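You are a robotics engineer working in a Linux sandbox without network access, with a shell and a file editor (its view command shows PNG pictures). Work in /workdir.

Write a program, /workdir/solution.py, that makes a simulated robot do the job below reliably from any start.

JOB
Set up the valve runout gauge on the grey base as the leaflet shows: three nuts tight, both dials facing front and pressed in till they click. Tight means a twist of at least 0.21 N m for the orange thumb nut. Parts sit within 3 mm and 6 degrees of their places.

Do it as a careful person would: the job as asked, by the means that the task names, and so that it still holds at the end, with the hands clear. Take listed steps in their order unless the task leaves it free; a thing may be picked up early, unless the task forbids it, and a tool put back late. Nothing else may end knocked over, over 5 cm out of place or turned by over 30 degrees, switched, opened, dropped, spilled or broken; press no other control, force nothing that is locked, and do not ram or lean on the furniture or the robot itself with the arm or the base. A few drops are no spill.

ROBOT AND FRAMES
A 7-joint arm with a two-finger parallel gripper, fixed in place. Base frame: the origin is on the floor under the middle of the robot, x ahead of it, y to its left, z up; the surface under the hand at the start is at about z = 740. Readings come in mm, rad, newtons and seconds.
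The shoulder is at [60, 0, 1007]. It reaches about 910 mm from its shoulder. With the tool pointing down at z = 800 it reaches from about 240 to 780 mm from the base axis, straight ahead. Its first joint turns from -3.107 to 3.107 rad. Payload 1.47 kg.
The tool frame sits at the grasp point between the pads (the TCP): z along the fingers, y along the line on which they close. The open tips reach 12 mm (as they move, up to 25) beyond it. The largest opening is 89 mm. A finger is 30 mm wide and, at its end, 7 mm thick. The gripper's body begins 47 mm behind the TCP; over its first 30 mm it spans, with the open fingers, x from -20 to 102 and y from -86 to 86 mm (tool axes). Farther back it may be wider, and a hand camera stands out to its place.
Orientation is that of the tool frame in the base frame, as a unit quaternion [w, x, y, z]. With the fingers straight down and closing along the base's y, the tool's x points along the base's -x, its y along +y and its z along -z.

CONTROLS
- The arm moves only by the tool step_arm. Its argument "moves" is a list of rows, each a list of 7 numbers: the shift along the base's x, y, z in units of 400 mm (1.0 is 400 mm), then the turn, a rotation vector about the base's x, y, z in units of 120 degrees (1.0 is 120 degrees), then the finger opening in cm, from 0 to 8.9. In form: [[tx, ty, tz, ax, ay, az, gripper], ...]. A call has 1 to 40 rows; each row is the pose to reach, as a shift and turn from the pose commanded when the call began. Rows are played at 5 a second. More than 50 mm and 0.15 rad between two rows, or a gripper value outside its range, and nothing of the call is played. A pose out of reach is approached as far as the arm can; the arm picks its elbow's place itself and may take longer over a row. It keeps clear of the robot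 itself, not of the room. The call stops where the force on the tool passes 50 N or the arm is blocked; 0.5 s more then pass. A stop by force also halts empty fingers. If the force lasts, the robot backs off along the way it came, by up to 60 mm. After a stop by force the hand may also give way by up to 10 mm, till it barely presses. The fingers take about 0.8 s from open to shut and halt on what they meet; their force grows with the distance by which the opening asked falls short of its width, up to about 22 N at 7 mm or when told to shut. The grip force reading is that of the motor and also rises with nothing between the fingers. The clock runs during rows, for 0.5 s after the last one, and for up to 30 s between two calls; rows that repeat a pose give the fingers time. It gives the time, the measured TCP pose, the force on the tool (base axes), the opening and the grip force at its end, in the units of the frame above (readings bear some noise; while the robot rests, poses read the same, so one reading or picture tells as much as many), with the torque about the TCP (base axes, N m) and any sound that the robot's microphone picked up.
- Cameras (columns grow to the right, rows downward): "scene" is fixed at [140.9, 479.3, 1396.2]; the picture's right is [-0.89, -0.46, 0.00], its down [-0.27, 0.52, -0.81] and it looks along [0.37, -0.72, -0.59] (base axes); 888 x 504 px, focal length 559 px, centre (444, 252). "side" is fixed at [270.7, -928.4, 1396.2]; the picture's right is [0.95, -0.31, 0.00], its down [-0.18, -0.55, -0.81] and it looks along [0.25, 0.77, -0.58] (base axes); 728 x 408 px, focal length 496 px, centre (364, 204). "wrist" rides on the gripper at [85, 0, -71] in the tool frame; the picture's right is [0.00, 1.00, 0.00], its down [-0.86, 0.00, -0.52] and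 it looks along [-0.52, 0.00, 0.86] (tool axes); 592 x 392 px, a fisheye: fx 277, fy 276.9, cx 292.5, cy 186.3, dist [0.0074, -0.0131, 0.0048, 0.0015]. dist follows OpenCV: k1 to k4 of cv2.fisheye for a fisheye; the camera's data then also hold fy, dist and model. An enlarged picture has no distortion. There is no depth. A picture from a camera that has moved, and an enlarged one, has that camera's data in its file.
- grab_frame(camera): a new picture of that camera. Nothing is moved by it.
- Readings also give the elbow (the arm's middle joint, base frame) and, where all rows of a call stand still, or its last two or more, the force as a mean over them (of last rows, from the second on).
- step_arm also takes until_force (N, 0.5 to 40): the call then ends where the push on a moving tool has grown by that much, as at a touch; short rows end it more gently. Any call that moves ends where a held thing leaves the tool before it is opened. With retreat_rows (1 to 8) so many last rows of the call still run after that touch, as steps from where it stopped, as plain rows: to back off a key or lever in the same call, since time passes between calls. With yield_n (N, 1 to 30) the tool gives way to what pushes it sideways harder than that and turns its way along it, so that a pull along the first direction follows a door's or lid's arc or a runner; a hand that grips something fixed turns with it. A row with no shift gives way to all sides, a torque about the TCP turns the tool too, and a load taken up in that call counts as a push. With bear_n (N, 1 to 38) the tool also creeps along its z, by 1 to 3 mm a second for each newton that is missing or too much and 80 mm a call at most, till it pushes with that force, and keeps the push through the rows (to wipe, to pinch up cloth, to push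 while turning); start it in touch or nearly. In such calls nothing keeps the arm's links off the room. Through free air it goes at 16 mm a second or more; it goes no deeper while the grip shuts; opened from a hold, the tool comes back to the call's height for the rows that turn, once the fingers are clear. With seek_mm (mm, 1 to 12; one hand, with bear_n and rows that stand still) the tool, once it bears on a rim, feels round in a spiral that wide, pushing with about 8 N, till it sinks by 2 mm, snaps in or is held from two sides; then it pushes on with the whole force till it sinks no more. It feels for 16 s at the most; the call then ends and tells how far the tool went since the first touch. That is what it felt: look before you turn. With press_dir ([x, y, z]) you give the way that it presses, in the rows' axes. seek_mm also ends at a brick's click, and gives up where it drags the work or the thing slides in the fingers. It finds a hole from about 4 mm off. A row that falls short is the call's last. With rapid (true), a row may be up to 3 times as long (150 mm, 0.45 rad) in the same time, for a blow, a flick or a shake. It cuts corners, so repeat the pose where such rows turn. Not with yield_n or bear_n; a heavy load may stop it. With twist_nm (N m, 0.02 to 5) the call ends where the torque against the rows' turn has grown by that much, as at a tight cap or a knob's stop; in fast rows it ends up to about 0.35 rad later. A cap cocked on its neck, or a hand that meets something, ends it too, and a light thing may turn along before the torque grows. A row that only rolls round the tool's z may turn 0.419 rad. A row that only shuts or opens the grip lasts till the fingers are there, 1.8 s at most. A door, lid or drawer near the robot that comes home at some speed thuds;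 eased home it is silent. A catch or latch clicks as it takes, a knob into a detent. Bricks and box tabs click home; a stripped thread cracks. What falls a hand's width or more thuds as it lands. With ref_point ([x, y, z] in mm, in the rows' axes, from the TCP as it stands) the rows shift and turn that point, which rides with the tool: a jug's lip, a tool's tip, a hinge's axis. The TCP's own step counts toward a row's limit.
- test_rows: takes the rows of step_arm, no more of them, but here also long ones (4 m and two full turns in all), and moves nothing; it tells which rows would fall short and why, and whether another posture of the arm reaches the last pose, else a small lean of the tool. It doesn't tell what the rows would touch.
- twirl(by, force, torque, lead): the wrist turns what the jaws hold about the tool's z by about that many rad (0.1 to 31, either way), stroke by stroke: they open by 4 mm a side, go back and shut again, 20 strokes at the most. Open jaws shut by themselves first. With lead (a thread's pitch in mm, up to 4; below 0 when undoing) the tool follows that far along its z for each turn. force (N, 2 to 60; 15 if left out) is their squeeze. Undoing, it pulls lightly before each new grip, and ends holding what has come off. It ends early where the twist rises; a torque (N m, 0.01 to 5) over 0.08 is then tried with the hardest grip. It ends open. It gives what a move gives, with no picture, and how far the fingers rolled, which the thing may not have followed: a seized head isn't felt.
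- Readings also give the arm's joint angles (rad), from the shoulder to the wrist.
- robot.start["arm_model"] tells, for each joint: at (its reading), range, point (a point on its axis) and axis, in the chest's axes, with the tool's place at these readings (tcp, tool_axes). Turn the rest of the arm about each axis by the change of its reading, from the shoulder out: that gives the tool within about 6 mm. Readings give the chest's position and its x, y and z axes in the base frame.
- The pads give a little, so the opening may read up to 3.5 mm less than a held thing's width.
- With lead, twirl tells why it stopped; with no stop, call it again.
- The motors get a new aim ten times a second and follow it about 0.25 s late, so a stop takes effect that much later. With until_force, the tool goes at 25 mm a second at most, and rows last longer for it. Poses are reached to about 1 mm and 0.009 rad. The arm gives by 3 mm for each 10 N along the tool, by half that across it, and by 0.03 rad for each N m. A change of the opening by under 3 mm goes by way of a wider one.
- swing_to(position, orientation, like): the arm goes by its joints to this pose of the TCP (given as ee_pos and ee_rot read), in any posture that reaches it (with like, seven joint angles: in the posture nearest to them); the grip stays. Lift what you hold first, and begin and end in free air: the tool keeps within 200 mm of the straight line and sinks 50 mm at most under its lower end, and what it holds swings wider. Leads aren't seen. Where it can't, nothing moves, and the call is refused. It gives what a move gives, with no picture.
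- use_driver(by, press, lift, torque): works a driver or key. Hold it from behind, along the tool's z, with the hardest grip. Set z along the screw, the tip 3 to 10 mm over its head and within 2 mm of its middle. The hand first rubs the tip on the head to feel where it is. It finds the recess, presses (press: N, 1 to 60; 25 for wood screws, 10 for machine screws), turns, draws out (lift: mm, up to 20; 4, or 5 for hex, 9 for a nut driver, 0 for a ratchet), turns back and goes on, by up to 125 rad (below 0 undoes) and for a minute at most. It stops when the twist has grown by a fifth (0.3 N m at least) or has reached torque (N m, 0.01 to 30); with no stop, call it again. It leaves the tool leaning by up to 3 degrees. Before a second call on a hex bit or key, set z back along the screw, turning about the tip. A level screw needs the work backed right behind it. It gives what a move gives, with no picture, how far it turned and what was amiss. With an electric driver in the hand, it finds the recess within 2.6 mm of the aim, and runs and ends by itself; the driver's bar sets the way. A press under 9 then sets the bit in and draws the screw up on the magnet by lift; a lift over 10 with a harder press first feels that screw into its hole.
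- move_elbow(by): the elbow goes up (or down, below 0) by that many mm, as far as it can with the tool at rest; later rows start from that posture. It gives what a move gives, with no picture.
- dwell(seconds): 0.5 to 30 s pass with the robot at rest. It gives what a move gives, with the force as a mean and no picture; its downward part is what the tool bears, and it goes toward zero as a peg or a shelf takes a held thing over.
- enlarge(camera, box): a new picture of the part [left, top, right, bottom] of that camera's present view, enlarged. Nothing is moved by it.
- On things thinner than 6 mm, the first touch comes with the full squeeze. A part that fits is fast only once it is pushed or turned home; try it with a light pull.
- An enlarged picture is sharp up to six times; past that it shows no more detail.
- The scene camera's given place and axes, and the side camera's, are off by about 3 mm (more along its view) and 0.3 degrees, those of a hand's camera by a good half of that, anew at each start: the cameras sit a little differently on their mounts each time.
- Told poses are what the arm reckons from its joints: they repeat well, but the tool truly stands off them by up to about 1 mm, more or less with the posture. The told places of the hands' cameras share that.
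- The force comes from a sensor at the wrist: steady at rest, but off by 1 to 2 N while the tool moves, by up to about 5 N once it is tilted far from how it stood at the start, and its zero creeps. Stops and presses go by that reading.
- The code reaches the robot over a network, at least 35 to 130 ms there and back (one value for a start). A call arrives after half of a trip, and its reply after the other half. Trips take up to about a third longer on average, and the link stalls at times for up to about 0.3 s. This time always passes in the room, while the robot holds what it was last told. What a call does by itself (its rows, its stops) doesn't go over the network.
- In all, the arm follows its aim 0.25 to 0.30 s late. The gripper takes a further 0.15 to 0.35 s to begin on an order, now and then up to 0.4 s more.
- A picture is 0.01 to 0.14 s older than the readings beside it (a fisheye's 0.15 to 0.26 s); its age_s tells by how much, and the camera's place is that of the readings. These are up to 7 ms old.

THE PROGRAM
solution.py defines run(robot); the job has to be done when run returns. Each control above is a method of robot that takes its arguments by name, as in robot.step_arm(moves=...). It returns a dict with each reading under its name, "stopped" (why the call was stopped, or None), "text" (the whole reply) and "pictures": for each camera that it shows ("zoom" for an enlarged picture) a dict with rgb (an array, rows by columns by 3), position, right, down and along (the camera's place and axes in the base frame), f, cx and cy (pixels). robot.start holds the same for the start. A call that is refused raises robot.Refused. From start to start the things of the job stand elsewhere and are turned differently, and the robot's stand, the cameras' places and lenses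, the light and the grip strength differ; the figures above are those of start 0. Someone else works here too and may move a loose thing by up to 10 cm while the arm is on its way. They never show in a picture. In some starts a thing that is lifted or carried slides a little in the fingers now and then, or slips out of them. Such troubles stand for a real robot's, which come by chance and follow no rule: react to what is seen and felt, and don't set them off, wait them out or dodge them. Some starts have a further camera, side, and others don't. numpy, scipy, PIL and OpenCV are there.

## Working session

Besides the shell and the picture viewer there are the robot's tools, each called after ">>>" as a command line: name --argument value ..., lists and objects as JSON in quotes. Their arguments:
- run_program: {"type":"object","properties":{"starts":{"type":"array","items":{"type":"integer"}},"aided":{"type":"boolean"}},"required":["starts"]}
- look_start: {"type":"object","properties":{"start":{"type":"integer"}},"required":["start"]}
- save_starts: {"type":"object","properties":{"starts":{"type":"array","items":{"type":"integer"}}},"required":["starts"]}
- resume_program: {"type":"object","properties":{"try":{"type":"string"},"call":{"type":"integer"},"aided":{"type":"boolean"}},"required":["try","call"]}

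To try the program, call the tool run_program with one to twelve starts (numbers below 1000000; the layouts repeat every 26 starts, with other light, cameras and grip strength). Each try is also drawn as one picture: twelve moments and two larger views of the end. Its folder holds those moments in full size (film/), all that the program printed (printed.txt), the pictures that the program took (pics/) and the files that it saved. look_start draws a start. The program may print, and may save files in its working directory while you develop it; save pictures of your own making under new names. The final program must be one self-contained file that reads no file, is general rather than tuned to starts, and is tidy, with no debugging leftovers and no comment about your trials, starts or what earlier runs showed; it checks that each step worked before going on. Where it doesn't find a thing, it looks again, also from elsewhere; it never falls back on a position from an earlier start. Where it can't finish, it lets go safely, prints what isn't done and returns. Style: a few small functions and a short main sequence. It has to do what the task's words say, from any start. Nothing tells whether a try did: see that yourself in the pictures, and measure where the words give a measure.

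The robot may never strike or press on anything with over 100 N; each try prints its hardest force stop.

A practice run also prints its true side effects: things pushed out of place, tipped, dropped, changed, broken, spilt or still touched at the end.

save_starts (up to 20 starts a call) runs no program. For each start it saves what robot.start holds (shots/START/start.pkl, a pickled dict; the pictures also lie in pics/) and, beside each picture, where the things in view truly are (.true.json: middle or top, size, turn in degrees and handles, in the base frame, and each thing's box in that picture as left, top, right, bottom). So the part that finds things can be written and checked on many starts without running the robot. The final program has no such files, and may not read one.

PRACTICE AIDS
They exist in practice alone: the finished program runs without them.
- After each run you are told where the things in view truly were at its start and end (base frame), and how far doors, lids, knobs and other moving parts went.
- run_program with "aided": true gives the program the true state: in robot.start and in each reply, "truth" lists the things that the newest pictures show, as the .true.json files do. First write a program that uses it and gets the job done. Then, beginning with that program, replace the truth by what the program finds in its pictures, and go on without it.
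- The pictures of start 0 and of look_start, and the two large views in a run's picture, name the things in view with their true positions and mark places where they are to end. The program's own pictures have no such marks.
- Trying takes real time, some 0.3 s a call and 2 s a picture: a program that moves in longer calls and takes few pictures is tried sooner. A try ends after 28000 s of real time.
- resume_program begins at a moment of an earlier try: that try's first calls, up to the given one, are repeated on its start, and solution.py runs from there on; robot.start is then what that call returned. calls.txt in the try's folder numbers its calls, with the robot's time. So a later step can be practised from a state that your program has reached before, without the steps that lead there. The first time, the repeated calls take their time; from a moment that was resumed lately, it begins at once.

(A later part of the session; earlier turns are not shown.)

>>> run_program --starts '[2,5,6,8,9,10]' --aided true

```text
start 2: the program ran to its end; ended at 245 s after 104 calls; force stops 0; side effects: none; picture: runs/017_start2/film.png
truly, at the start (base frame, mm): blue vee block middle [420.0, -168.0, 755.0], turned 57.0 degrees; blue vee block middle [529.0, -48.0, 755.0], turned -33.0 degrees; red end stop middle [552.0, 205.0, 759.0], turned -89.0 degrees; master valve middle [631.0, 151.0, 765.0], turned -101.0 degrees; yellow roller arm middle [666.0, 266.0, 751.0], turned 93.0 degrees; tall black spacer middle [804.0, -289.0, 773.0], turned 40.0 degrees; green dial arm middle [560.0, 65.0, 747.0], turned -17.0 degrees; short brass spacer middle [543.0, -110.0, 766.0], turned -141.0 degrees; green dial arm middle [706.0, 166.0, 747.0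], turned 19.0 degrees; dial indicator middle [506.0, 73.0, 749.0], turned 108.0 degrees; dial indicator middle [618.0, -407.0, 749.0], turned 148.0 degrees; orange thumb nut middle [715.0, -187.0, 748.0], turned -10.0 degrees; orange thumb nut middle [577.0, -264.0, 748.0], turned 163.0 degrees; orange thumb nut middle [662.0, -310.0, 748.0], turned -174.0 degrees; dial holder middle [498.0, -275.0, 763.0], turned -90.0 degrees
truly, at the end (base frame, mm): blue vee block middle [678.0, -26.0, 771.0], turned 91.0 degrees; blue vee block middle [678.0, -106.0, 771.0], turned -90.0 degrees; red end stop middle [678.0, -140.0, 775.0], turned -90.0 degrees; master valve middle [678.0, -63.0, 782.0], turned -90.0 degrees; yellow roller arm middle [684.0, 255.0, 751.0], turned 99.0 degrees; tall black spacer middle [804.0, -289.0, 773.0], turned 40.0 degrees; green dial arm middle [560.0, 65.0, 747.0], turned -17.0 degrees; short brass spacer middle [543.0, -110.0, 766.0], turned -141.0 degrees; green dial arm middle [706.0, 166.0, 747.0], turned 19.0 degrees; dial indicator middle [506.0, 73.0, 749.0], turned 108.0 degrees; dial indicator middle [618.0, -407.0, 749.0], turned 148.0 degrees; orange thumb nut middle [715.0, -187.0, 748.0], turned -10.0 degrees; orange thumb nut middle [577.0, -264.0, 748.0], turned 163.0 degrees; orange thumb nut middle [662.0, -310.0, 748.0], turned -174.0 degrees; black pivot thumb nut middle [588.0, 332.0, 747.0], turned 90.0 degrees; valve rest middle [631.0, 154.0, 753.0], turned -102.0 degrees
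           ~~~~~~~~~~~~^^
Refused: row 1 steps farther than a row can; nothing moved

start 5: the program ran to its end; ended at 1193 s after 335 calls; force stops 0; side effects: none; picture: runs/017_start5/film.png
truly, at the start (base frame, mm): blue vee block middle [446.0, 250.0, 755.0], turned 57.0 degrees; blue vee block middle [479.0, -90.0, 755.0], turned -127.0 degrees; red end stop middle [618.0, 110.0, 759.0], turned 178.0 degrees; master valve middle [757.0, 309.0, 751.0], turned 93.0 degrees; yellow roller arm middle [547.0, 239.0, 751.0], turned -31.0 degrees; tall black spacer middle [402.0, -15.0, 773.0], turned -61.0 degrees; green dial arm middle [533.0, -158.0, 747.0], turned -121.0 degrees; short brass spacer middle [523.0, 0.0, 766.0], turned 4.0 degrees; green dial arm middle [483.0, 88.0, 747.0], turned 71.0 degrees; dial indicator middle [579.0, -305.0, 749.0], turned 10.0 degrees; dial indicator middle [421.0, -122.0, 749.0], turned -176.0 degrees; orange thumb nut middle [726.0, -214.0, 748.0], turned 118.0 degrees; orange thumb nut middle [728.0, -309.0, 748.0], turned 67.0 degrees; orange thumb nut middle [643.0, -207.0, 748.0], turned 64.0 degrees; green stem seal middle [473.0, 335.0, 746.0], turned 90.0 degrees; green stem seal middle [473.0, 390.0, 746.0], turned 90.0 degrees
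truly, at the end (base frame, mm): blue vee block middle [678.0, -26.0, 771.0], turned 90.0 degrees; blue vee block middle [678.0, -106.0, 771.0], turned 90.0 degrees; red end stop middle [678.0, -141.0, 775.0], turned 90.0 degrees; master valve middle [678.0, -64.0, 782.0], turned -90.0 degrees; yellow roller arm middle [648.0, -49.0, 797.0], turned -90.0 degrees; tall black spacer middle [726.0, 1.0, 789.0], turned 59.0 degrees; green dial arm middle [712.0, -80.0, 815.0], turned -91.0 degrees; short brass spacer middle [726.0, -80.0, 782.0], turned 4.0 degrees; green dial arm middle [711.0, 1.0, 829.0], turned -90.0 degrees; dial indicator middle [678.0, 2.0, 845.0], turned -90.0 degrees; dial indicator middle [679.0, -79.0, 831.0], turned -89.0 degrees; orange thumb nut middle [726.0, -80.0, 830.0], turned 99.0 degrees; orange thumb nut middle [726.0, 1.0, 844.0], turned -92.0 degrees; orange thumb nut middle [632.0, -49.0, 812.0], turned 51.0 degrees; valve rest middle [703.0, 140.0, 753.0], turned -90.0 degrees; leaflet middle [875.0, -65.0, 873.0], turned -89.0 degrees

start 6: the program ran to its end; ended at 1099 s after 292 calls; force stops 0; side effects: none; picture: runs/017_start6/film.png
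truly, at the start (base frame, mm): blue vee block middle [447.0, 150.0, 755.0], turned 178.0 degrees; blue vee block middle [572.0, -53.0, 755.0], turned 154.0 degrees; red end stop middle [597.0, 122.0, 759.0], turned -110.0 degrees; master valve middle [680.0, 169.0, 765.0], turned -74.0 degrees; yellow roller arm middle [557.0, 247.0, 751.0], turned -33.0 degrees; tall black spacer middle [473.0, 19.0, 773.0], turned 47.0 degrees; green dial arm middle [524.0, 120.0, 747.0], turned -23.0 degrees; short brass spacer middle [416.0, -150.0, 766.0], turned -104.0 degrees; green dial arm middle [551.0, -161.0, 747.0], turned 52.0 degrees; dial indicator middle [399.0, -225.0, 749.0], turned 117.0 degrees; dial indicator middle [403.0, -285.0, 749.0], turned -117.0 degrees; orange thumb nut middle [672.0, -216.0, 748.0], turned -152.0 degrees; orange thumb nut middle [577.0, -228.0, 748.0], turned 178.0 degrees; orange thumb nut middle [586.0, -293.0, 748.0], turned 106.0 degrees; green stem seal middle [473.0, 335.0, 746.0], turned 90.0 degrees; spring retainer middle [528.0, 332.0, 745.0], turned 90.0 degrees
truly, at the end (base frame, mm): blue vee block middle [678.0, -106.0, 771.0], turned 90.0 degrees; blue vee block middle [678.0, -26.0, 771.0], turned -90.0 degrees; red end stop middle [678.0, -141.0, 775.0], turned 90.0 degrees; master valve middle [678.0, -64.0, 782.0], turned -90.0 degrees; yellow roller arm middle [648.0, -49.0, 797.0], turned -90.0 degrees; tall black spacer middle [726.0, 1.0, 789.0], turned 46.0 degrees; green dial arm middle [712.0, -80.0, 815.0], turned -90.0 degrees; short brass spacer middle [727.0, -80.0, 782.0], turned 46.0 degrees; green dial arm middle [712.0, 2.0, 829.0], turned -91.0 degrees; dial indicator middle [679.0, -80.0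, 831.0], turned -90.0 degrees; dial indicator middle [679.0, 2.0, 845.0], turned -88.0 degrees; orange thumb nut middle [726.0, 1.0, 844.0], turned -54.0 degrees; orange thumb nut middle [632.0, -49.0, 812.0], turned 136.0 degrees; orange thumb nut middle [726.0, -80.0, 830.0], turned 91.0 degrees; leaflet middle [882.0, -99.0, 873.0], turned -92.0 degrees; valve rest middle [678.0, 172.0, 753.0], turned -75.0 degrees

start 8: the program ran to its end; ended at 1168 s after 306 calls; force stops 0; side effects: none; picture: runs/017_start8/film.png
truly, at the start (base frame, mm): blue vee block middle [677.0, 340.0, 755.0], turned 59.0 degrees; blue vee block middle [643.0, 253.0, 755.0], turned 92.0 degrees; red end stop middle [800.0, 247.0, 759.0], turned -98.0 degrees; master valve middle [741.0, 198.0, 765.0], turned -90.0 degrees; yellow roller arm middle [481.0, 229.0, 751.0], turned 173.0 degrees; tall black spacer middle [538.0, -104.0, 773.0], turned 136.0 degrees; green dial arm middle [513.0, 56.0, 747.0], turned 101.0 degrees; short brass spacer middle [752.0, -188.0, 766.0], turned -73.0 degrees; green dial arm middle [468.0, -76.0, 747.0], turned -156.0 degrees; dial indicator middle [425.0, 53.0, 749.0], turned -6.0 degrees; dial indicator middle [416.0, -54.0, 754.0], turned 108.0 degrees; orange thumb nut middle [653.0, -157.0, 748.0], turned 98.0 degrees; orange thumb nut middle [691.0, -233.0, 748.0], turned 66.0 degrees; orange thumb nut middle [698.0, -345.0, 748.0], turned 103.0 degrees; green stem seal middle [473.0, 385.0, 746.0], turned 90.0 degrees; green stem seal middle [473.0, 440.0, 746.0], turned 90.0 degrees
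truly, at the end (base frame, mm): blue vee block middle [678.0, 25.0, 771.0], turned 90.0 degrees; blue vee block middle [678.0, -56.0, 771.0], turned 90.0 degrees; red end stop middle [678.0, -91.0, 775.0], turned -90.0 degrees; master valve middle [678.0, -14.0, 782.0], turned -90.0 degrees; yellow roller arm middle [648.0, 1.0, 797.0], turned -90.0 degrees; tall black spacer middle [726.0, 51.0, 789.0], turned -104.0 degrees; green dial arm middle [711.0, 51.0, 829.0], turned -90.0 degrees; short brass spacer middle [726.0, -30.0, 782.0], turned -12.0 degrees; green dial arm middle [712.0, -30.0, 815.0], turned -90.0 degrees; dial indicator middle [679.0, -30.0, 831.0], turned -90.0 degrees; dial indicator middle [678.0, 51.0, 845.0], turned -91.0 degrees; orange thumb nut middle [726.0, -30.0, 830.0], turned 79.0 degrees; orange thumb nut middle [632.0, 1.0, 812.0], turned -170.0 degrees; orange thumb nut middle [726.0, 51.0, 844.0], turned -46.0 degrees; valve rest middle [742.0, 201.0, 753.0], turned -89.0 degrees; leaflet middle [892.0, -10.0, 873.0], turned -90.0 degrees

start 9: the program ran to its end; ended at 919 s after 256 calls; force stops 0; side effects: none; picture: runs/017_start9/film.png
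truly, at the start (base frame, mm): blue vee block middle [471.0, 294.0, 755.0], turned 79.0 degrees; blue vee block middle [554.0, -153.0, 755.0], turned 21.0 degrees; red end stop middle [397.0, 7.0, 759.0], turned 143.0 degrees; master valve middle [661.0, 127.0, 765.0], turned -74.0 degrees; yellow roller arm middle [564.0, 228.0, 751.0], turned 179.0 degrees; tall black spacer middle [630.0, -327.0, 773.0], turned -76.0 degrees; green dial arm middle [326.0, 123.0, 747.0], turned 157.0 degrees; short brass spacer middle [513.0, -12.0, 766.0], turned -106.0 degrees; green dial arm middle [550.0, 67.0, 747.0], turned 141.0 degrees; dial indicator middle [450.0, -87.0, 749.0], turned -94.0 degrees; dial indicator middle [424.0, -225.0, 749.0], turned 15.0 degrees; orange thumb nut middle [617.0, -223.0, 748.0], turned 109.0 degrees; orange thumb nut middle [672.0, -242.0, 748.0], turned 90.0 degrees; orange thumb nut middle [700.0, -290.0, 748.0], turned -90.0 degrees; green stem seal middle [473.0, 335.0, 746.0], turned 90.0 degrees; valve rest middle [660.0, 129.0, 753.0], turned -74.0 degrees
truly, at the end (base frame, mm): blue vee block middle [678.0, -105.0, 771.0], turned -90.0 degrees; blue vee block middle [678.0, -26.0, 771.0], turned 90.0 degrees; red end stop middle [678.0, -141.0, 775.0], turned -90.0 degrees; master valve middle [678.0, -64.0, 782.0], turned -90.0 degrees; yellow roller arm middle [648.0, -49.0, 797.0], turned -90.0 degrees; tall black spacer middle [726.0, 1.0, 789.0], turned -78.0 degrees; green dial arm middle [711.0, 1.0, 829.0], turned -90.0 degrees; short brass spacer middle [727.0, -79.0, 782.0], turned -106.0 degrees; green dial arm middle [712.0, -80.0, 815.0], turned -90.0 degrees; dial indicator middle [450.0, -87.0, 749.0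], turned -94.0 degrees; dial indicator middle [424.0, -225.0, 749.0], turned 15.0 degrees; orange thumb nut middle [632.0, -49.0, 812.0], turned -79.0 degrees; orange thumb nut middle [726.0, -80.0, 830.0], turned 76.0 degrees; orange thumb nut middle [726.0, 1.0, 851.0], turned -175.0 degrees; leaflet middle [884.0, -82.0, 873.0], turned -92.0 degrees; valve rest middle [661.0, 130.0, 753.0], turned -73.0 degrees
           ~~~~~~~~~~~~^^
Refused: row 1 steps farther than a row can; nothing moved

start 10: the program ran to its end; ended at 942 s after 339 calls; force stops 0; side effects: none; picture: runs/017_start10/film.png
truly, at the start (base frame, mm): blue vee block middle [497.0, 242.0, 755.0], turned 122.0 degrees; blue vee block middle [783.0, 414.0, 755.0], turned -43.0 degrees; red end stop middle [378.0, 373.0, 759.0], turned 152.0 degrees; master valve middle [694.0, 307.0, 765.0], turned -61.0 degrees; yellow roller arm middle [606.0, 403.0, 751.0], turned 8.0 degrees; tall black spacer middle [737.0, -74.0, 773.0], turned -131.0 degrees; green dial arm middle [389.0, 150.0, 747.0], turned 128.0 degrees; short brass spacer middle [641.0, -160.0, 766.0], turned 50.0 degrees; green dial arm middle [388.0, 5.0, 747.0], turned -19.0 degrees; dial indicator middle [513.0, 145.0, 749.0], turned -9.0 degrees; dial indicator middle [764.0, -142.0, 749.0], turned -102.0 degrees; orange thumb nut middle [643.0, -67.0, 748.0], turned 67.0 degrees; orange thumb nut middle [563.0, -1.0, 748.0], turned 77.0 degrees; orange thumb nut middle [771.0, -213.0, 748.0], turned -8.0 degrees; dial holder middle [498.0, -125.0, 763.0], turned -90.0 degrees
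truly, at the end (base frame, mm): blue vee block middle [678.0, 44.0, 771.0], turned 90.0 degrees; blue vee block middle [678.0, 124.0, 771.0], turned -90.0 degrees; red end stop middle [678.0, 9.0, 775.0], turned 90.0 degrees; master valve middle [678.0, 86.0, 782.0], turned -90.0 degrees; yellow roller arm middle [648.0, 101.0, 797.0], turned -90.0 degrees; tall black spacer middle [737.0, -74.0, 773.0], turned -131.0 degrees; green dial arm middle [389.0, 150.0, 747.0], turned 128.0 degrees; short brass spacer middle [641.0, -160.0, 766.0], turned 50.0 degrees; green dial arm middle [388.0, 5.0, 747.0], turned -19.0 degrees; dial indicator middle [513.0, 145.0, 749.0], turned -9.0 degrees; dial indicator middle [764.0, -142.0, 749.0], turned -102.0 degrees; orange thumb nut middle [643.0, -67.0, 748.0], turned 67.0 degrees; orange thumb nut middle [632.0, 101.0, 812.0], turned 65.0 degrees; orange thumb nut middle [771.0, -213.0, 748.0], turned -8.0 degrees; leaflet middle [892.0, 90.0, 873.0], turned -90.0 degrees; valve rest middle [693.0, 310.0, 753.0], turned -61.0 degrees
Not fitted: nut, black, brass, arm, arm, nut, nut, dial, dial (the grip failed).
```

```bash
cd /workdir; python3 dev/brief.py 017 | cut -c1-700; grep -h "=== state" runs/017_start*/log.txt | awk '{print $NF}' | sort -n | tail -1
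```

```text
## 017_start10
 |0 stop
42 #1 vee t123: 53 low 7.6
57 #2 vee t151: 69 low 11.2; 70 low 10.0; 71 low 9.6; 72 sought [-1.09 -0.78 -1.56 | 0.23 -0.96 0.05] [0.4 1.  0.5]
76 #3 valve t187: 90 pushed [0.00 -4.90 0.30 | 0.00 -0.00 -0.00] [ 0.1  0.9 -0.8]; 96 inspect 0.97 [1.1 -0.2 2.1|-2 -0 1] |4 roller |5 nut
133 #6 nut t459: 140 MISHAP the grip failed
140 #7 nut t472: 165 MISHAP the grip failed
165 #8 nut t525: 189 MISHAP the grip failed
189 #9 nut t582: 213 MISHAP the grip failed
213 #10 nut t635: 238 MISHAP the grip failed
238 #11 nut t692: 264 MISHAP the grip failed
264 #12 nut t753: 289 MISHAP the grip failed
289 #13 nut t806: 313 MISHAP the grip failed
313 #14 nut t859: 338 MISHAP the grip failed
339 end real 1464 t942
## 017_start2

11 #0 stop t30: 31 found rest 0.77 <[630.8 150.  740.2]; 42 low 8.3 |1 vee
61 #2 vee t160: 72 low 8.5
76 #3 valve t188: 89 low 2.3; 90 low 2.1; 91 pushed [0.20 -4.80 0.10 | 0.00 0.00 0.00] [ 0.2  0.9 -0.2]
97 #4 roller t228: 102 MISHAP it slipped out of the fingers
102 #5 roller t244: 103 gap 0.00 q [ 0.   1.   0.7  1.1 -0.7  1.2 -2.5] stopped in row 1: the held thing left the tool; 103 Traceback (most recent call last): File "solution.py", line 1581, in run; try: _run(Spy(robot)); File "solution.py", line 1505, in run; advance(hand, scene); File "solution.py", line 1559, in advance; try: _advance(hand, scene); _S['lost'] = 0; File "solution.py", line 1484, in advance; survey(hand, scene); File "solution.py", line 1236, in survey; hand.travel(best_viewpoint((x, middle + y, BENCH), 370, (500, middle)), points, 89); File "solution.py", line 1090, in travel; if self.play(across + across[-1:] + down, rest=4) and norm(difference(goal, self.tool)[:3]) < 30: 
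103 end real 473 t245
## 017_start5
 |0 stop
43 #1 vee t125: 54 low 8.5
58 #2 vee t157: 70 low 9.9
74 #3 valve t186: 90 inspect 0.51 [1.9 0.2 -0.0|-0 -0 2]
90 #4 valve t219: 95 confirm valve 0.63 [7.6 0.4 0.0|-0 0 -5]; 95 MISHAP it isn't where it was seen
95 #5 valve t229: 126 pushed [-0.10 -3.50 0.20 | 0.00 -0.00 -0.00] [-0.3  1.3 -0.6] |6 roller |7 nut
169 #8 black t540: 180 low -2.0
183 #9 brass t573: 194 low 54.3; 195 low 50.3
199 #10 arm t605: 210 low 22.6; 211 low 12.8
215 #11 arm t634: 226 low 14.2 |12 nut |13 nut |14 nut |15 dial
304 #16 dial t1127: 310 held 0.92 [0.9 -0.8 -0.6|-1 -0 4]
319 #17 dial t1160: 330 low 1.9; 331 low 2.0
335 end real 1931 t1193
## 017_start6

9 #0 stop t25: 37 held 0.98 [1.2 0.9 2.9|0 -0 0] |1 vee
57 #2 vee t146: 69 low 9.8; 70 low 8.8
74 #3 valve t177: 88 pushed [-0.50 -3.70 0.20 | -0.08 -0.08 -0.00] [ 0.   1.1 -0.6]; 94 inspect 1.00 [0.2 -0.6 1.5|-1 -0 1] |4 roller |5 nut |6 black |7 brass
159 #8 arm t507: 170 low 12.7 |9 arm |10 nut |11 nut |12 dial
248 #13 dial t995: 260 low 36.2; 261 low 36.3; 262 sought [3.01 -1.41 29.39 | -0.38 0.32 -0.54] [ 0.5 -1.  -0.4]; 263 low 19.7; 264 low 19.0; 266 pressed [3.69 -9.11 -1.13 | -0.03 -0.70 -0.48]; 267 pressed [5.08 -8.79 -4.23 | 0.07 -1.43 -0.44]; 272 inspect 0.54 [-0.2 -0.5 -3.2|2 1 -1]
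272 #14 dial t1056: 276 confirm dial 0.89 [-0.2 -13.1 1.1|-3 -1 -8]
276 #15 dial t1071: 288 pressed [0.06 1.94 -2.55 | -0.06 -0.17 0.33]
292 end real 1742 t1099
## 017_start8

9 #0 stop t25: 40 low 7.9
44 #1 vee t123: 56 low 7.9
60 #2 vee t152: 72 low 8.5
76 #3 valve t181: 90 pushed [0.10 -4.50 -0.50 | 0.00 0.00 -0.00] [-0.2  0.4 -0.4] |4 roller |5 nut |6 black
147 #7 brass t487: 162 inspect 0.94 [-0.2 -0.0 -1.7|-0 -1 -0] |8 arm |9 arm |10 nut |11 nut |12 nut
251 #13 dial t1010: 253 confirm dial 0.57 [-1.3 -5.9 5.0|13 -2 -1]; 253 MISHAP it isn't where it was seen
253 #14 dial t1021: 271 found dial 0.79 <[426.5  68.2 748.2]
285 #15 dial t1121: 299 low 1.9; 301 pressed [-0.53 0.25 1.59 | 0.39 -0.57 -0.01]; 302 pressed [-0.32 0.41 0.57 | 0.17 -0.73 -0.06]
306 end real 1886 t1168
## 017_start9

11 #0 stop t30: 40 owner 0.98 [2.0 0.3 -0.3|0 0 -0]
45 #1 vee t130: 55 held 0.84 [-2.5 -1.0 1.4|-0 1 0]; 55 owner 0.96 [2.2 0.3 -0.1|0 0 -0]; 57 low 9.2; 58 low 9.4; 59 sought [-0.40 3.68 -2.46 | -0.41 0.23 -0.06] [0.5 0.1 0.5]; 60 low -2.3
63 #2 vee t171: 65 confirm vee 0.79 [1.1 -1.5 -0.2|0 -0 -0]; 65 MISHAP it isn't where it was seen |3 vee
99 #4 valve t276: 110 owner 0.96 [1.9 0.1 -0.7|0 0 -0]; 112 low 2.9; 113 low 2.7; 114 pushed [0.60 -3.70 -0.00 | 0.00 0.00 0.00] [ 0.3  1.1 -0.7]; 120 inspect 0.98 [0.1 -0.4 2.5|-1 0 0] |5 roller
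134 #6 nut t343: 143 owner 0.97 [2.4 -1.3 -0.3|0 0 -0] |7 black
171 #8 brass t578: 173 confirm brass 0.98 [-2.1 1.1 -0.3|-0 0 0] |9 arm
200 #10 arm t639: 211 low 13.5
215 #11 nut t669: 224 owner 0.98 [2.4 -0.6 -0.1|0 0 -0]
238 #12 nut t882: 249 low -1.9; 253 MISHAP the thread didn't catch
253 #13 nut t918: 254 MISHAP it slipped out of the fingers
254 #14 nut t918: 255 gap 0.00 q [ 0.2  0.8 -0.4  1.2  0.3  1.2  2.3] stopped in row 1: the held thing left the tool; 255 Traceback (most recent call last): File "solution.py", line 1581, in run; try: _run(Spy(robot)); File "solution.py", line 1505, in run; advance(hand, scene); File "solution.py", line 1559, in advance; try: _advance(hand, scene); _S['lost'] = 0; File "solution.py", line 1484, in advance; survey(hand, scene); File "solution.py", line 1236, in survey; hand.travel(best_viewpoint((x, middle + y, BENCH), 370, (500, middle)), points, 89); File "solution.py", line 1090, in travel; if self.play(across + across[-1:] + down, rest=4) and norm(difference(goal, self.tool)[:3]) < 30: Fi
255 end real 1643 t919
293
```

```bash
cd /workdir && awk '$1>=117 && $1<=141' runs/017_start10/log.txt | grep -v ' look$' | cut -c1-420; echo; awk '$1>=97' runs/017_start2/log.txt | grep -v ' look$' | head -14 | cut -c1-300
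```

```text
117    . step_arm 2  t 269.90 [562.7, -1.4, 884.6] F [-0.2, 0.0, -0.2] T [0.0, -0.04, -0.02] gap 27.90 q [ 0.2  0.2 -0.2  2.   0.1  0.9  2.1] 
118    . step_arm 10  t 272.60 [630.3, 99.1, 860.1] F [-0.3, 0.1, -0.5] T [-0.01, -0.05, -0.01] gap 27.90 q [ 0.3  0.5 -0.1  1.7  0.1  0.9  2.2] 
119 held 0.98 [-0.18 -0.31 0.37 | -0.02 0.43 -0.00]
119 owner 0.97 [0.26 0.13 -0.79 | -0.00 -0.01 0.08]
120    . step_arm 3  t 273.90 [630.8, 99.3, 852.8] F [-0.4, -0.4, -0.4] T [0.05, -0.07, 0.0] gap 27.90 q [ 0.3  0.5 -0.1  1.7  0.1  0.9  2.2] 
121    . step_arm 8 {'until_force': 3} t 276.20 [630.1, 100.5, 842.3] F [0.2, 0.3, 0.0] T [0.07, -0.08, 0.0] gap 27.60 q [ 0.3  0.5 -0.1  1.8  0.1  0.9  2.2] stopped in row 8: FORCE
121 lowered [-0.14 1.41 -1.17 | -0.12 -0.38 0.28] [0.6 0.7 0.4]
122    . step_arm 25  t 281.80 [632.6, 103.8, 842.4] F [-2.4, 1.9, 1.0] T [0.06, 0.04, -0.19] gap 27.60 q [-0.2  0.6  0.4  1.7 -0.3  1.  -0.8] 
123    . step_arm 27 {'bear_n': 3} t 287.80 [630.4, 101.3, 841.9] F [-3.1, 2.3, 3.3] T [0.02, 0.01, 0.01] gap 27.60 q [ 0.4  0.5 -0.2  1.8  0.2  0.9  2.4] 
124    . step_arm 5 {'until_force': 3} t 289.60 [630.4, 101.3, 841.9] F [-0.9, 2.3, -0.1] T [0.04, -0.02, 0.01] gap 27.60 q [ 0.4  0.5 -0.2  1.8  0.2  0.9  2.4] stopped in row 5: FORCE
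125    . step_arm 1  t 290.40 [630.4, 101.3, 841.9] F [-0.7, 2.6, -0.2] T [0.02, -0.03, 0.02] gap 27.60 q [ 0.4  0.5 -0.2  1.8  0.2  0.9  2.4] 
126    . step_arm 3  t 292.00 [631.5, 100.4, 841.8] F [0.1, 0.0, -0.3] T [0.01, 0.01, -0.01] gap 37.60 q [ 0.4  0.5 -0.2  1.8  0.2  0.9  2.4] 
127    . step_arm 2  t 293.00 [632.6, 102.1, 842.0] F [-0.1, 0.0, 0.1] T [0.0, -0.02, 0.0] gap 37.60 q [ 0.4  0.5 -0.2  1.7  0.1  0.9  2.4] 
128    . twirl 0 {'by': 31, 'force': 15, 'torque': 0.32, 'lead': 1.25} t 355.50 [631.3, 102.2, 840.9] F [0.1, -0.3, -0.2] T [0.05, 0.02, 0.0] gap 41.60 q [ 0.6  0.6 -0.5  1.7  0.3  0.9  3. ] fingers rolled: 16.406 strokes: 6
129    . twirl 0 {'by': 31, 'force': 15, 'torque': 0.32, 'lead': 1.25} t 418.30 [631.5, 102.4, 839.9] F [0.2, -0.1, -0.4] T [0.02, 0.03, -0.01] gap 41.60 q [ 0.6  0.6 -0.5  1.7  0.3  0.9  3. ] fingers rolled: 15.708 strokes: 6
130    . twirl 0 {'by': 31, 'force': 15, 'torque': 0.32, 'lead': 1.25} t 455.30 [631.5, 102.5, 839.4] F [-0.1, -0.1, -0.4] T [0.02, -0.02, -0.02] gap 42.00 q [ 0.2  0.5 -0.   1.7  0.   0.9  0.6] fingers rolled: 3.194 strokes: 4 stopped: it turns too hard, or the strokes slip, at about 0.29 N m
131    . step_arm 3  t 456.70 [631.5, 102.5, 839.4] F [-0.3, -0.1, -0.4] T [0.03, -0.04, -0.02] gap 38.00 q [ 0.2  0.5 -0.   1.7  0.   0.9  0.6] 
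132    . step_arm 8  t 458.90 [631.3, 102.5, 899.3] F [0.3, -0.6, -0.4] T [0.09, 0.04, -0.01] gap 38.00 q [ 0.2  0.4 -0.   1.7  0.   1.   0.6] 
133 inspect 0.93 [-0.07 -0.23 0.51 | -0.69 0.65 0.00]
133 === state 6 nut real 759 MB 236
133 plan nut 7.15 steps 1 tested 2 w 28 38.00 polar [  0.  -0. 143.] [ -0.   0. 130.] grip [-0.  0. 31.]
133 plan nut 5.68 steps 1 tested 10 w 28 38.00 polar [-1.  1. 10.] [-0.  0. 10.] grip [-0.  0. 22.]
133 plan nut 15.59 steps 2 tested 4 w 28 38.00 polar [ -3. -15.  13.] [  11.   11. -135.] grip [-4.  0. 33.]
134    . step_arm 9  t 461.60 [632.5, 101.8, 884.9] F [0.2, -0.2, -0.7] T [0.05, 0.03, -0.01] gap 38.00 q [ 0.2  0.5  0.   1.7 -0.   1.   0.2] 
135 confirm nut 0.96 [-0.09 0.27 -0.23 | 0.06 0.17 -0.05]
136    . step_arm 13 {'until_force': 6} t 465.20 [631.9, 101.8, 825.5] F [-0.3, 0.1, -0.3] T [0.0, -0.04, -0.01] gap 38.00 q [ 0.2  0.5  0.   1.7 -0.   0.9  0.2] 
137    . step_arm 3  t 466.80 [632.2, 102.5, 825.5] F [-0.2, 2.5, 0.0] T [0.08, -0.16, 0.01] gap 27.90 q [ 0.2  0.5  0.   1.7 -0.   0.9  0.2] 
137 gripped 27.90 28 [-0.2  2.5  0. ] [0.23 1.32 0.54 | 0.06 -0.25 -0.08]
138    . step_arm 13 {'until_force': 15} t 468.10 [632.2, 102.5, 825.5] F [0.6, 2.4, -0.6] T [0.06, 0.09, 0.0] gap 27.90 q [ 0.2  0.5  0.   1.7 -0.   0.9  0.2] stopped in row 4: FORCE
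139    . step_arm 3  t 469.70 [632.3, 101.6, 825.6] F [0.5, -0.3, -0.4] T [0.06, 0.07, -0.01] gap 37.60 q [ 0.2  0.5  0.   1.7 -0.   0.9  0.2] 
140    . step_arm 2  t 471.50 [632.8, 101.6, 886.2] F [-0.1, -0.2, -0.5] T [0.04, -0.02, -0.02] gap 37.60 q [ 0.2  0.5  0.   1.7 -0.   1.   0.2] 
140 MISHAP the grip failed
140 === state 7 nut real 779 MB 236
141    . step_arm 3  t 473.50 [632.1, 101.9, 1004.7] F [0.1, -0.2, -0.3] T [0.04, 0.01, -0.02] gap 37.60 q [ 0.2  0.4  0.   1.4 -0.   1.3  0.2] 

97 inspect 0.97 [0.36 0.45 1.12 | 2.08 -0.02 -0.84]
97 === state 4 roller real 452 MB 235
97 plan roller 6.31 steps 1 tested 2 w 20 30.00 polar [   0.   -0. -160.] [ 0. -0. -5.] grip [-3.  0. 32.]
98    . step_arm 30  t 235.70 [685.3, 268.1, 831.3] F [-0.4, -0.4, 0.1] T [0.05, -0.07, 0.0] gap 30.10 q [ 0.   1.   0.7  1.1 -0.6  1.2 -2.5] 
99 confirm roller 1.00 [-0.20 0.12 -0.01 | 0.08 0.15 0.15]
100    . step_arm 12 {'until_force': 6} t 239.10 [685.1, 268.4, 771.5] F [0.0, -0.1, 0.2] T [0.01, -0.01, 0.0] gap 30.10 q [ 0.   1.1  0.7  1.1 -0.7  1.2 -2.5] 
101    . step_arm 3  t 241.00 [685.1, 268.4, 771.7] F [-0.4, -0.3, 0.6] T [0.02, -0.05, 0.0] gap 20.00 q [ 0.   1.1  0.7  1.1 -0.7  1.2 -2.5] 
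101 gripped 20.00 20 [-0.4 -0.3  0.6] [-0.19 0.08 -0.10 | 0.05 -0.12 -0.24]
102    . step_arm 13 {'until_force': 15} t 244.20 [685.3, 268.3, 820.1] F [0.1, 0.1, 0.1] T [-0.02, 0.0, -0.01] gap 0.00 q [ 0.   1.   0.7  1.1 -0.7  1.2 -2.5] 
102 MISHAP it slipped out of the fingers
102 === state 5 roller real 472 MB 235
103    . step_arm 5  t 245.10 [685.6, 268.7, 821.3] F [-0.3, -0.4, 0.9] T [0.05, -0.07, -0.01] gap 0.00 q [ 0.   1.   0.7  1.1 -0.7  1.2 -2.5] stopped in row 1: the held thing left the tool
103 Traceback (most recent call last):
  File "solution.py", line 1581, in run
```

```bash
cd /workdir && awk '$1>=238' runs/017_start9/log.txt | grep -v ' look$' | head -28 | cut -c1-300; grep -E "^[0-9]+ base" runs/017*/log.txt runs/016*/log.txt | cut -c1-200
```

```text
238 inspect 0.99 [-0.78 0.96 1.16 | -0.85 -0.12 -0.09]
238 === state 12 nut real 1584 MB 240
238 plan nut 7.73 steps 1 tested 5 w 28 38.00 polar [  0.  -0. 126.] [-0. -0. 30.] grip [-0.  0. 31.]
239    . step_arm 23  t 887.50 [701.0, -288.7, 831.1] F [0.2, 0.1, -0.1] T [-0.02, 0.03, 0.03] gap 37.40 q [-0.2  1.1 -0.4  0.9  0.4  1.3  2.1] 
240 confirm nut 1.00 [1.25 -1.86 -0.16 | 0.13 -0.16 0.01]
241    . step_arm 12 {'until_force': 6} t 890.90 [702.5, -290.7, 770.3] F [0.4, 0.1, -0.1] T [-0.02, 0.07, 0.03] gap 37.40 q [-0.3  1.1 -0.4  0.9  0.4  1.2  2.1] 
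242    . step_arm 3  t 892.70 [702.5, -290.7, 770.3] F [0.3, 0.2, -0.1] T [-0.02, 0.04, 0.02] gap 27.70 q [-0.3  1.1 -0.4  0.9  0.4  1.2  2.1] 
242 gripped 27.70 28 [ 0.3  0.2 -0.1] [0.26 -0.08 -0.28 | 0.23 0.15 -0.13]
243    . step_arm 13 {'until_force': 15} t 896.00 [702.2, -290.6, 818.7] F [0.3, 0.2, -0.7] T [-0.04, 0.04, 0.02] gap 27.70 q [-0.3  1.1 -0.4  0.8  0.4  1.3  2.1] 
244 held 0.95 [-0.72 -0.81 0.83 | -0.09 0.65 0.00]
245    . step_arm 3  t 897.50 [696.9, -288.2, 916.1] F [0.1, 0.1, -0.7] T [-0.02, 0.01, 0.03] gap 27.70 q [-0.3  1.  -0.4  0.7  0.3  1.5  2.1] 
246    . step_arm 21  t 902.30 [726.5, 0.5, 891.2] F [0.3, 0.3, -0.4] T [-0.05, 0.04, 0.03] gap 27.70 q [ 0.   0.8 -0.   1.1  0.1  1.2  0.5] 
247 held 1.00 [0.74 -0.65 0.57 | -0.10 0.49 0.00]
247 owner 0.97 [0.34 0.84 -0.21 | -0.00 0.03 0.02]
248    . step_arm 3  t 903.70 [726.6, 0.8, 885.0] F [0.3, 0.4, -0.4] T [-0.06, 0.03, 0.03] gap 27.70 q [ 0.   0.8 -0.   1.1  0.   1.2  0.5] 
249    . step_arm 8 {'until_force': 3} t 906.00 [725.2, 1.7, 873.7] F [0.6, 0.2, 0.3] T [-0.04, 0.08, 0.02] gap 27.70 q [ 0.   0.8 -0.   1.1  0.   1.2  0.5] stopped in row 8: FORCE
249 lowered [-0.96 0.59 -1.95 | -0.02 -0.00 0.06] [ 0.3 -0.2  0.7]
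250    . step_arm 12  t 909.10 [727.7, 3.7, 873.9] F [-1.4, 2.1, 0.0] T [-0.01, 0.06, -0.15] gap 28.10 q [-0.1  0.8  0.2  1.1 -0.2  1.2 -0.9] 
251    . step_arm 27 {'bear_n': 3} t 915.10 [724.1, -0.5, 873.4] F [-2.9, -1.0, 3.8] T [-0.14, 0.04, 0.05] gap 28.10 q [ 0.2  0.8 -0.4  1.2  0.3  1.2  2.3] 
252    . step_arm 5 {'until_force': 3} t 916.70 [724.1, -0.5, 873.4] F [0.3, -2.5, -1.4] T [-0.14, -0.04, 0.04] gap 28.10 q [ 0.2  0.8 -0.4  1.2  0.3  1.2  2.3] 
253    . step_arm 1  t 917.60 [724.1, -0.5, 873.4] F [0.2, -2.5, -1.2] T [-0.15, -0.05, 0.04] gap 28.10 q [ 0.2  0.8 -0.4  1.2  0.3  1.2  2.3] 
253 MISHAP the thread didn't catch
253 === state 13 nut real 1640 MB 240
253 plan nut 4.00 steps 1 tested 2 w 28.00 38.00 polar [  1.  -1. 141.] [  1.  -1. 141.] grip [-1.  1. 32.]
254    . step_arm 1  t 918.50 [726.0, 5.2, 905.7] F [0.0, 1.3, 2.0] T [-0.14, 0.02, 0.01] gap 0.00 q [ 0.3  0.8 -0.4  1.2  0.3  1.2  2.3] 
254 MISHAP it slipped out of the fingers
254 === state 14 nut real 1642 MB 240
255    . step_arm 3  t 919.20 [723.6, 3.0, 898.8] F [0.2, 0.4, -1.1] T [-0.05, 0.04, 0.03] gap 0.00 q [ 0.2  0.8 -0.4  1.2  0.3  1.2  2.3] stopped in row 1: the held thing left the tool
runs/017_start10/log.txt:9 base <[677.4 124.  756. ] [-0.   0.   0.2]> mount <[ 0.3 -0.7 -1.3] [ 0.2  0.  -0. ]>
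runs/017_start2/log.txt:11 base <[677.9 -24.8 756. ] [ 0. -0. -0.]> mount <[-1.1 -1.4 -2.1] [ 0.1 -0.  -0. ]>
runs/017_start5/log.txt:9 base <[679.2 -24.9 756. ] [ 0.  -0.   0.2]> mount <[ 0.7 -0.8 -4.2] [-0.  -0.1 -0. ]>
runs/017_start6/log.txt:9 base <[676.8 -26.2 756. ] [ 0. -0.  0.]> mount <[-0.9 -1.9 -0.9] [ 0.  -0.1 -0. ]>
runs/017_start8/log.txt:9 base <[678.2  23.6 756. ] [ 0.  -0.  -0.1]> mount <[-0.5 -1.2 -0.4] [-0.  -0.2 -0.1]>
runs/017_start9/log.txt:11 base <[678.2 -25.1 756. ] [-0.  -0.  -0.1]> mount <[ 0.4 -1.  -0.6] [0.1 0.1 0. ]>
runs/016_start1/log.txt:9 base <[676.9 -76.1 756. ] [ 0.  -0.  -0.1]> mount <[-0.4 -0.7  1.7] [0. 0. 0.]>
runs/016_start2/log.txt:11 base <[678.  -24.8 756. ] [ 0. -0.  0.]> mount <[-1.  -1.5 -2.1] [ 0.1 -0.  -0. ]>
runs/016_start3/log.txt:11 base <[677.6 -75.9 756. ] [ 0.  -0.   0.1]> mount <[-2.3 -0.6  1. ] [ 0.1 -0.   0. ]>
runs/016_start4/log.txt:9 base <[678.4 -76.1 756. ] [ 0.  -0.   0.1]> mount <[ 0.1 -0.1 -2.2] [-0.1  0.   0. ]>
```

```bash
cd /workdir && awk '$1>=248 && $1<=292' runs/017_start6/log.txt | grep -v ' look$' | cut -c1-250 | sed 's/step_arm/sa/; s/ q \[[^]]*\]//'; cd dev; S=500 python3 shown.py 017_start6 $(awk '$1>=248 && $1<=292 && $2=="look"{print $1}' ../runs/017_start6/log.txt | head -6)
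```

```text
248 inspect 0.94 [0.17 0.08 0.55 | -0.01 -0.32 0.41]
248 === state 13 dial real 1574 MB 239
248 plan dial 13.60 steps 1 tested 16 w 42 52.00 polar [ -6.  29. 169.] [  -0.  -60. -180.] grip [-23.   0.   1.]
248 plan dial 13.60 steps 1 tested 16 w 42 52.00 polar [ -6.  29. 169.] [  -0.  -60. -180.] grip [-23.   0.   1.]
249    . sa 36  t 1003.60 [443.3, -307.2, 823.3] F [-0.6, 0.4, -0.2] T [-0.06, -0.09, 0.0] gap 51.50 
250 confirm dial 0.98 [0.49 0.03 0.10 | -0.08 -0.18 0.87]
251    . sa 12 {'until_force': 6} t 1007.00 [416.6, -292.5, 771.4] F [-0.7, 0.4, -0.1] T [-0.06, -0.1, 0.01] gap 51.50 
252    . sa 3  t 1008.60 [416.6, -292.6, 771.6] F [-0.7, 0.3, -0.3] T [-0.05, -0.09, -0.01] gap 41.80 
252 gripped 41.80 42 [-0.7  0.3 -0.3] [-0.35 0.22 0.05 | -0.22 -0.09 -0.01]
253    . sa 13 {'until_force': 15} t 1011.90 [416.6, -292.7, 819.0] F [-0.7, 0.5, -1.1] T [-0.06, -0.09, 0.0] gap 41.80 
254 held 0.96 [0.08 -0.31 0.14 | -0.55 0.36 -0.76]
255    . sa 3  t 1013.40 [416.8, -292.5, 934.7] F [-0.7, 0.6, -1.2] T [-0.07, -0.08, 0.01] gap 41.80 
256    . sa 40  t 1022.40 [622.4, -77.2, 934.4] F [0.6, -1.4, -0.3] T [0.14, 0.18, 0.07] gap 41.80 
257    . sa 16  t 1026.30 [652.7, 1.7, 909.1] F [0.7, -0.9, -0.3] T [0.07, 0.19, 0.08] gap 41.80 
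258 held 0.80 [-1.11 -0.11 -0.63 | 1.39 -0.57 -0.76]
258 owner 1.00 [0.25 0.39 0.08 | -0.00 0.00 -1.06]
259    . sa 3  t 1028.00 [653.9, 3.1, 901.6] F [0.9, -0.8, -0.7] T [0.07, 0.15, 0.07] gap 41.80 
260    . sa 18 {'until_force': 7} t 1030.10 [653.8, 2.1, 896.5] F [1.0, -0.8, 1.3] T [0.05, 0.15, 0.06] gap 41.80 stopped in row 7: FORCE
260 lowered [0.11 -0.41 36.19 | 0.10 -0.20 -0.01] [0.1 0.  2. ]
261    . sa 16 {'until_force': 7} t 1031.70 [654.0, 1.9, 896.6] F [1.1, -0.2, 1.3] T [0.08, 0.11, 0.07] gap 41.80 stopped in row 5: FORCE
261 lowered [0.19 -0.20 36.29 | -0.06 -0.20 0.04] [0.2 0.6 2. ]
262    . sa 3 {'bear_n': 8, 'seek_mm': 3, 'press_dir': [0, 0, -1]} t 1039.90 [656.7, 1.1, 889.7] F [0.5, -1.0, -0.4] T [0.09, 0.15, 0.09] gap 40.30 the tool went since the first touch: [2.8, -0.8, -6.8] st
262 sought [3.01 -1.41 29.39 | -0.38 0.32 -0.54] [ 0.5 -1.  -0.4]
263    . sa 11 {'until_force': 7} t 1041.50 [657.1, -0.0, 880.0] F [0.9, -2.6, 0.2] T [-0.04, 0.1, 0.01] gap 40.30 stopped in row 5: FORCE
263 lowered [0.40 -1.10 19.69 | -0.16 -0.46 -0.02] [ 0.4 -1.6  0.6]
264    . sa 9 {'until_force': 7} t 1042.70 [657.5, -0.8, 879.3] F [1.7, -3.9, 1.2] T [-0.09, 0.16, 0.0] gap 40.30 stopped in row 3: FORCE
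264 lowered [0.34 -0.56 18.99 | -0.24 -0.35 -0.34] [ 1.2 -2.9  1.6]
265    . sa 9 {'until_force': 7} t 1045.50 [657.2, -6.1, 859.6] F [0.6, -2.4, 1.1] T [0.02, 0.16, 0.03] gap 40.30 stopped in row 9: FORCE
265 lowered [-0.48 -4.86 -0.71 | -0.28 0.32 -0.48] [ 0.1 -1.4  1.5]
266    . sa 6 {'until_force': 15} t 1047.40 [657.4, -6.4, 858.9] F [-3.5, -1.2, 12.1] T [0.04, -0.02, 0.03] gap 40.30 
266 pressed [3.69 -9.11 -1.13 | -0.03 -0.70 -0.48]
267    . sa 6 {'until_force': 28} t 1049.20 [658.8, -6.1, 855.5] F [-3.5, -1.5, 18.5] T [0.03, -0.14, 0.02] gap 40.30 
267 pressed [5.08 -8.79 -4.23 | 0.07 -1.43 -0.44]
268    . sa 5 {'until_force': 3} t 1051.10 [658.1, -6.0, 855.5] F [0.6, -2.1, 1.6] T [0.04, 0.16, 0.04] gap 40.30 stopped in row 5: FORCE
269    . sa 1  t 1052.00 [658.0, -6.3, 855.5] F [0.9, -1.9, 1.0] T [0.02, 0.18, 0.01] gap 40.30 
270    . sa 3  t 1053.60 [657.8, -5.9, 855.1] F [0.8, -1.0, 0.4] T [0.08, 0.17, 0.08] gap 51.50 
271    . sa 8  t 1055.90 [605.9, -6.8, 884.2] F [0.6, -0.7, 0.3] T [0.05, 0.15, 0.04] gap 51.50 
272 inspect 0.54 [-0.23 -0.49 -3.17 | 1.85 0.94 -0.84]
272 === state 14 dial real 1679 MB 239
272 plan dial 5.10 steps 1 tested 2 w 17 27.00 polar [ 2.  1. 91.] [ 0. -0. 90.] grip [ 0.  0. 14.]
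273    . sa 4  t 1058.50 [579.8, -7.6, 1000.1] F [0.9, -1.0, 0.3] T [0.07, 0.16, 0.07] gap 51.50 
274    . swing_to 0 {'position': [579.8, -7.6, 1000.1], 'orientation': [0.504, 0.01, 0.864, 0.014], 'like': [-0.012455849655853488, 0.3, 0.0, 1.6, 0.0, 1.2, 3.1206264351789463]} t 1065.50 [579.9, -7.2, 1000.2] F [0.9, -0.9, 0.3] T [0.06, 0.17, 0.08] 
275    . sa 21  t 1071.00 [677.9, -1.2, 932.3] F [-0.3, 0.0, 0.1] T [-0.02, -0.04, -0.01] gap 26.30 
276 confirm dial 0.89 [-0.19 -13.05 1.09 | -2.61 -0.62 -8.24]
276 === state 15 dial real 1693 MB 239
276 plan dial 5.10 steps 1 tested 2 w 17 27.00 polar [-1.  0. 98.] [ 0. -0. 90.] grip [ 0.  0. 14.]
277    . sa 7  t 1073.40 [677.2, -10.8, 933.1] F [-0.5, -0.2, 0.1] T [0.01, -0.06, 0.0] gap 26.30 
278 confirm dial 0.95 [0.28 0.26 0.06 | 0.14 -0.23 -0.93]
279    . sa 13 {'until_force': 6} t 1077.10 [676.7, -10.4, 871.9] F [-0.4, -0.1, 0.3] T [0.0, -0.05, -0.01] gap 26.30 
280    . sa 3  t 1079.00 [676.9, -10.7, 873.2] F [-0.2, 0.0, 0.5] T [-0.03, -0.06, -0.01] gap 18.00 
280 gripped 18.00 17 [-0.2  0.   0.5] [0.02 0.38 0.12 | -0.20 -0.01 -0.16]
281    . sa 13 {'until_force': 15} t 1082.30 [676.9, -10.9, 920.1] F [-0.4, 0.0, -0.6] T [-0.01, -0.05, -0.01] gap 18.00 
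282 held 0.88 [-0.09 0.28 0.26 | -0.37 -0.63 1.18]
283    . sa 1  t 1083.30 [676.2, -11.0, 946.4] F [-0.9, 0.0, -1.5] T [-0.02, -0.11, -0.01] gap 18.00 
284    . sa 8  t 1085.50 [677.4, 1.4, 926.1] F [-0.3, 0.2, -0.7] T [-0.04, -0.04, -0.02] gap 18.00 
285 held 0.94 [-0.50 0.15 0.21 | 0.06 -0.27 0.40]
285 owner 1.00 [0.57 0.52 0.13 | 0.00 0.00 -1.32]
286    . sa 3  t 1087.00 [678.4, 2.5, 916.3] F [-0.4, 0.0, -0.5] T [-0.02, -0.06, 0.0] gap 18.00 
287    . sa 18 {'until_force': 7} t 1091.20 [677.7, 4.2, 874.2] F [-0.9, 2.9, 2.4] T [0.1, -0.04, 0.0] gap 18.00 
287 lowered [0.01 1.75 -1.55 | -0.06 -0.34 0.17] [-0.5  2.9  2.9]
288    . sa 5 {'until_force': 15} t 1092.80 [677.7, 4.4, 873.2] F [-3.7, 2.6, 11.5] T [-0.01, 0.21, -0.05] gap 18.00 heard: snap
288 pressed [0.06 1.94 -2.55 | -0.06 -0.17 0.33]
289    . sa 3  t 1095.30 [677.7, 4.4, 873.3] F [-0.2, -0.1, 0.3] T [0.0, -0.02, -0.01] gap 27.40 
290    . sa 8  t 1097.60 [676.2, 3.3, 924.7] F [-0.4, 0.1, 0.3] T [-0.03, -0.06, -0.01] gap 27.40 
291 inspect 0.95 [0.19 -0.06 0.07 | -0.65 -0.64 0.97]
292    . sa 3  t 1099.00 [676.4, 3.7, 1023.9] F [-0.5, 0.0, -0.2] T [-0.01, -0.06, -0.01] gap 27.40 
292 end real 1742
```

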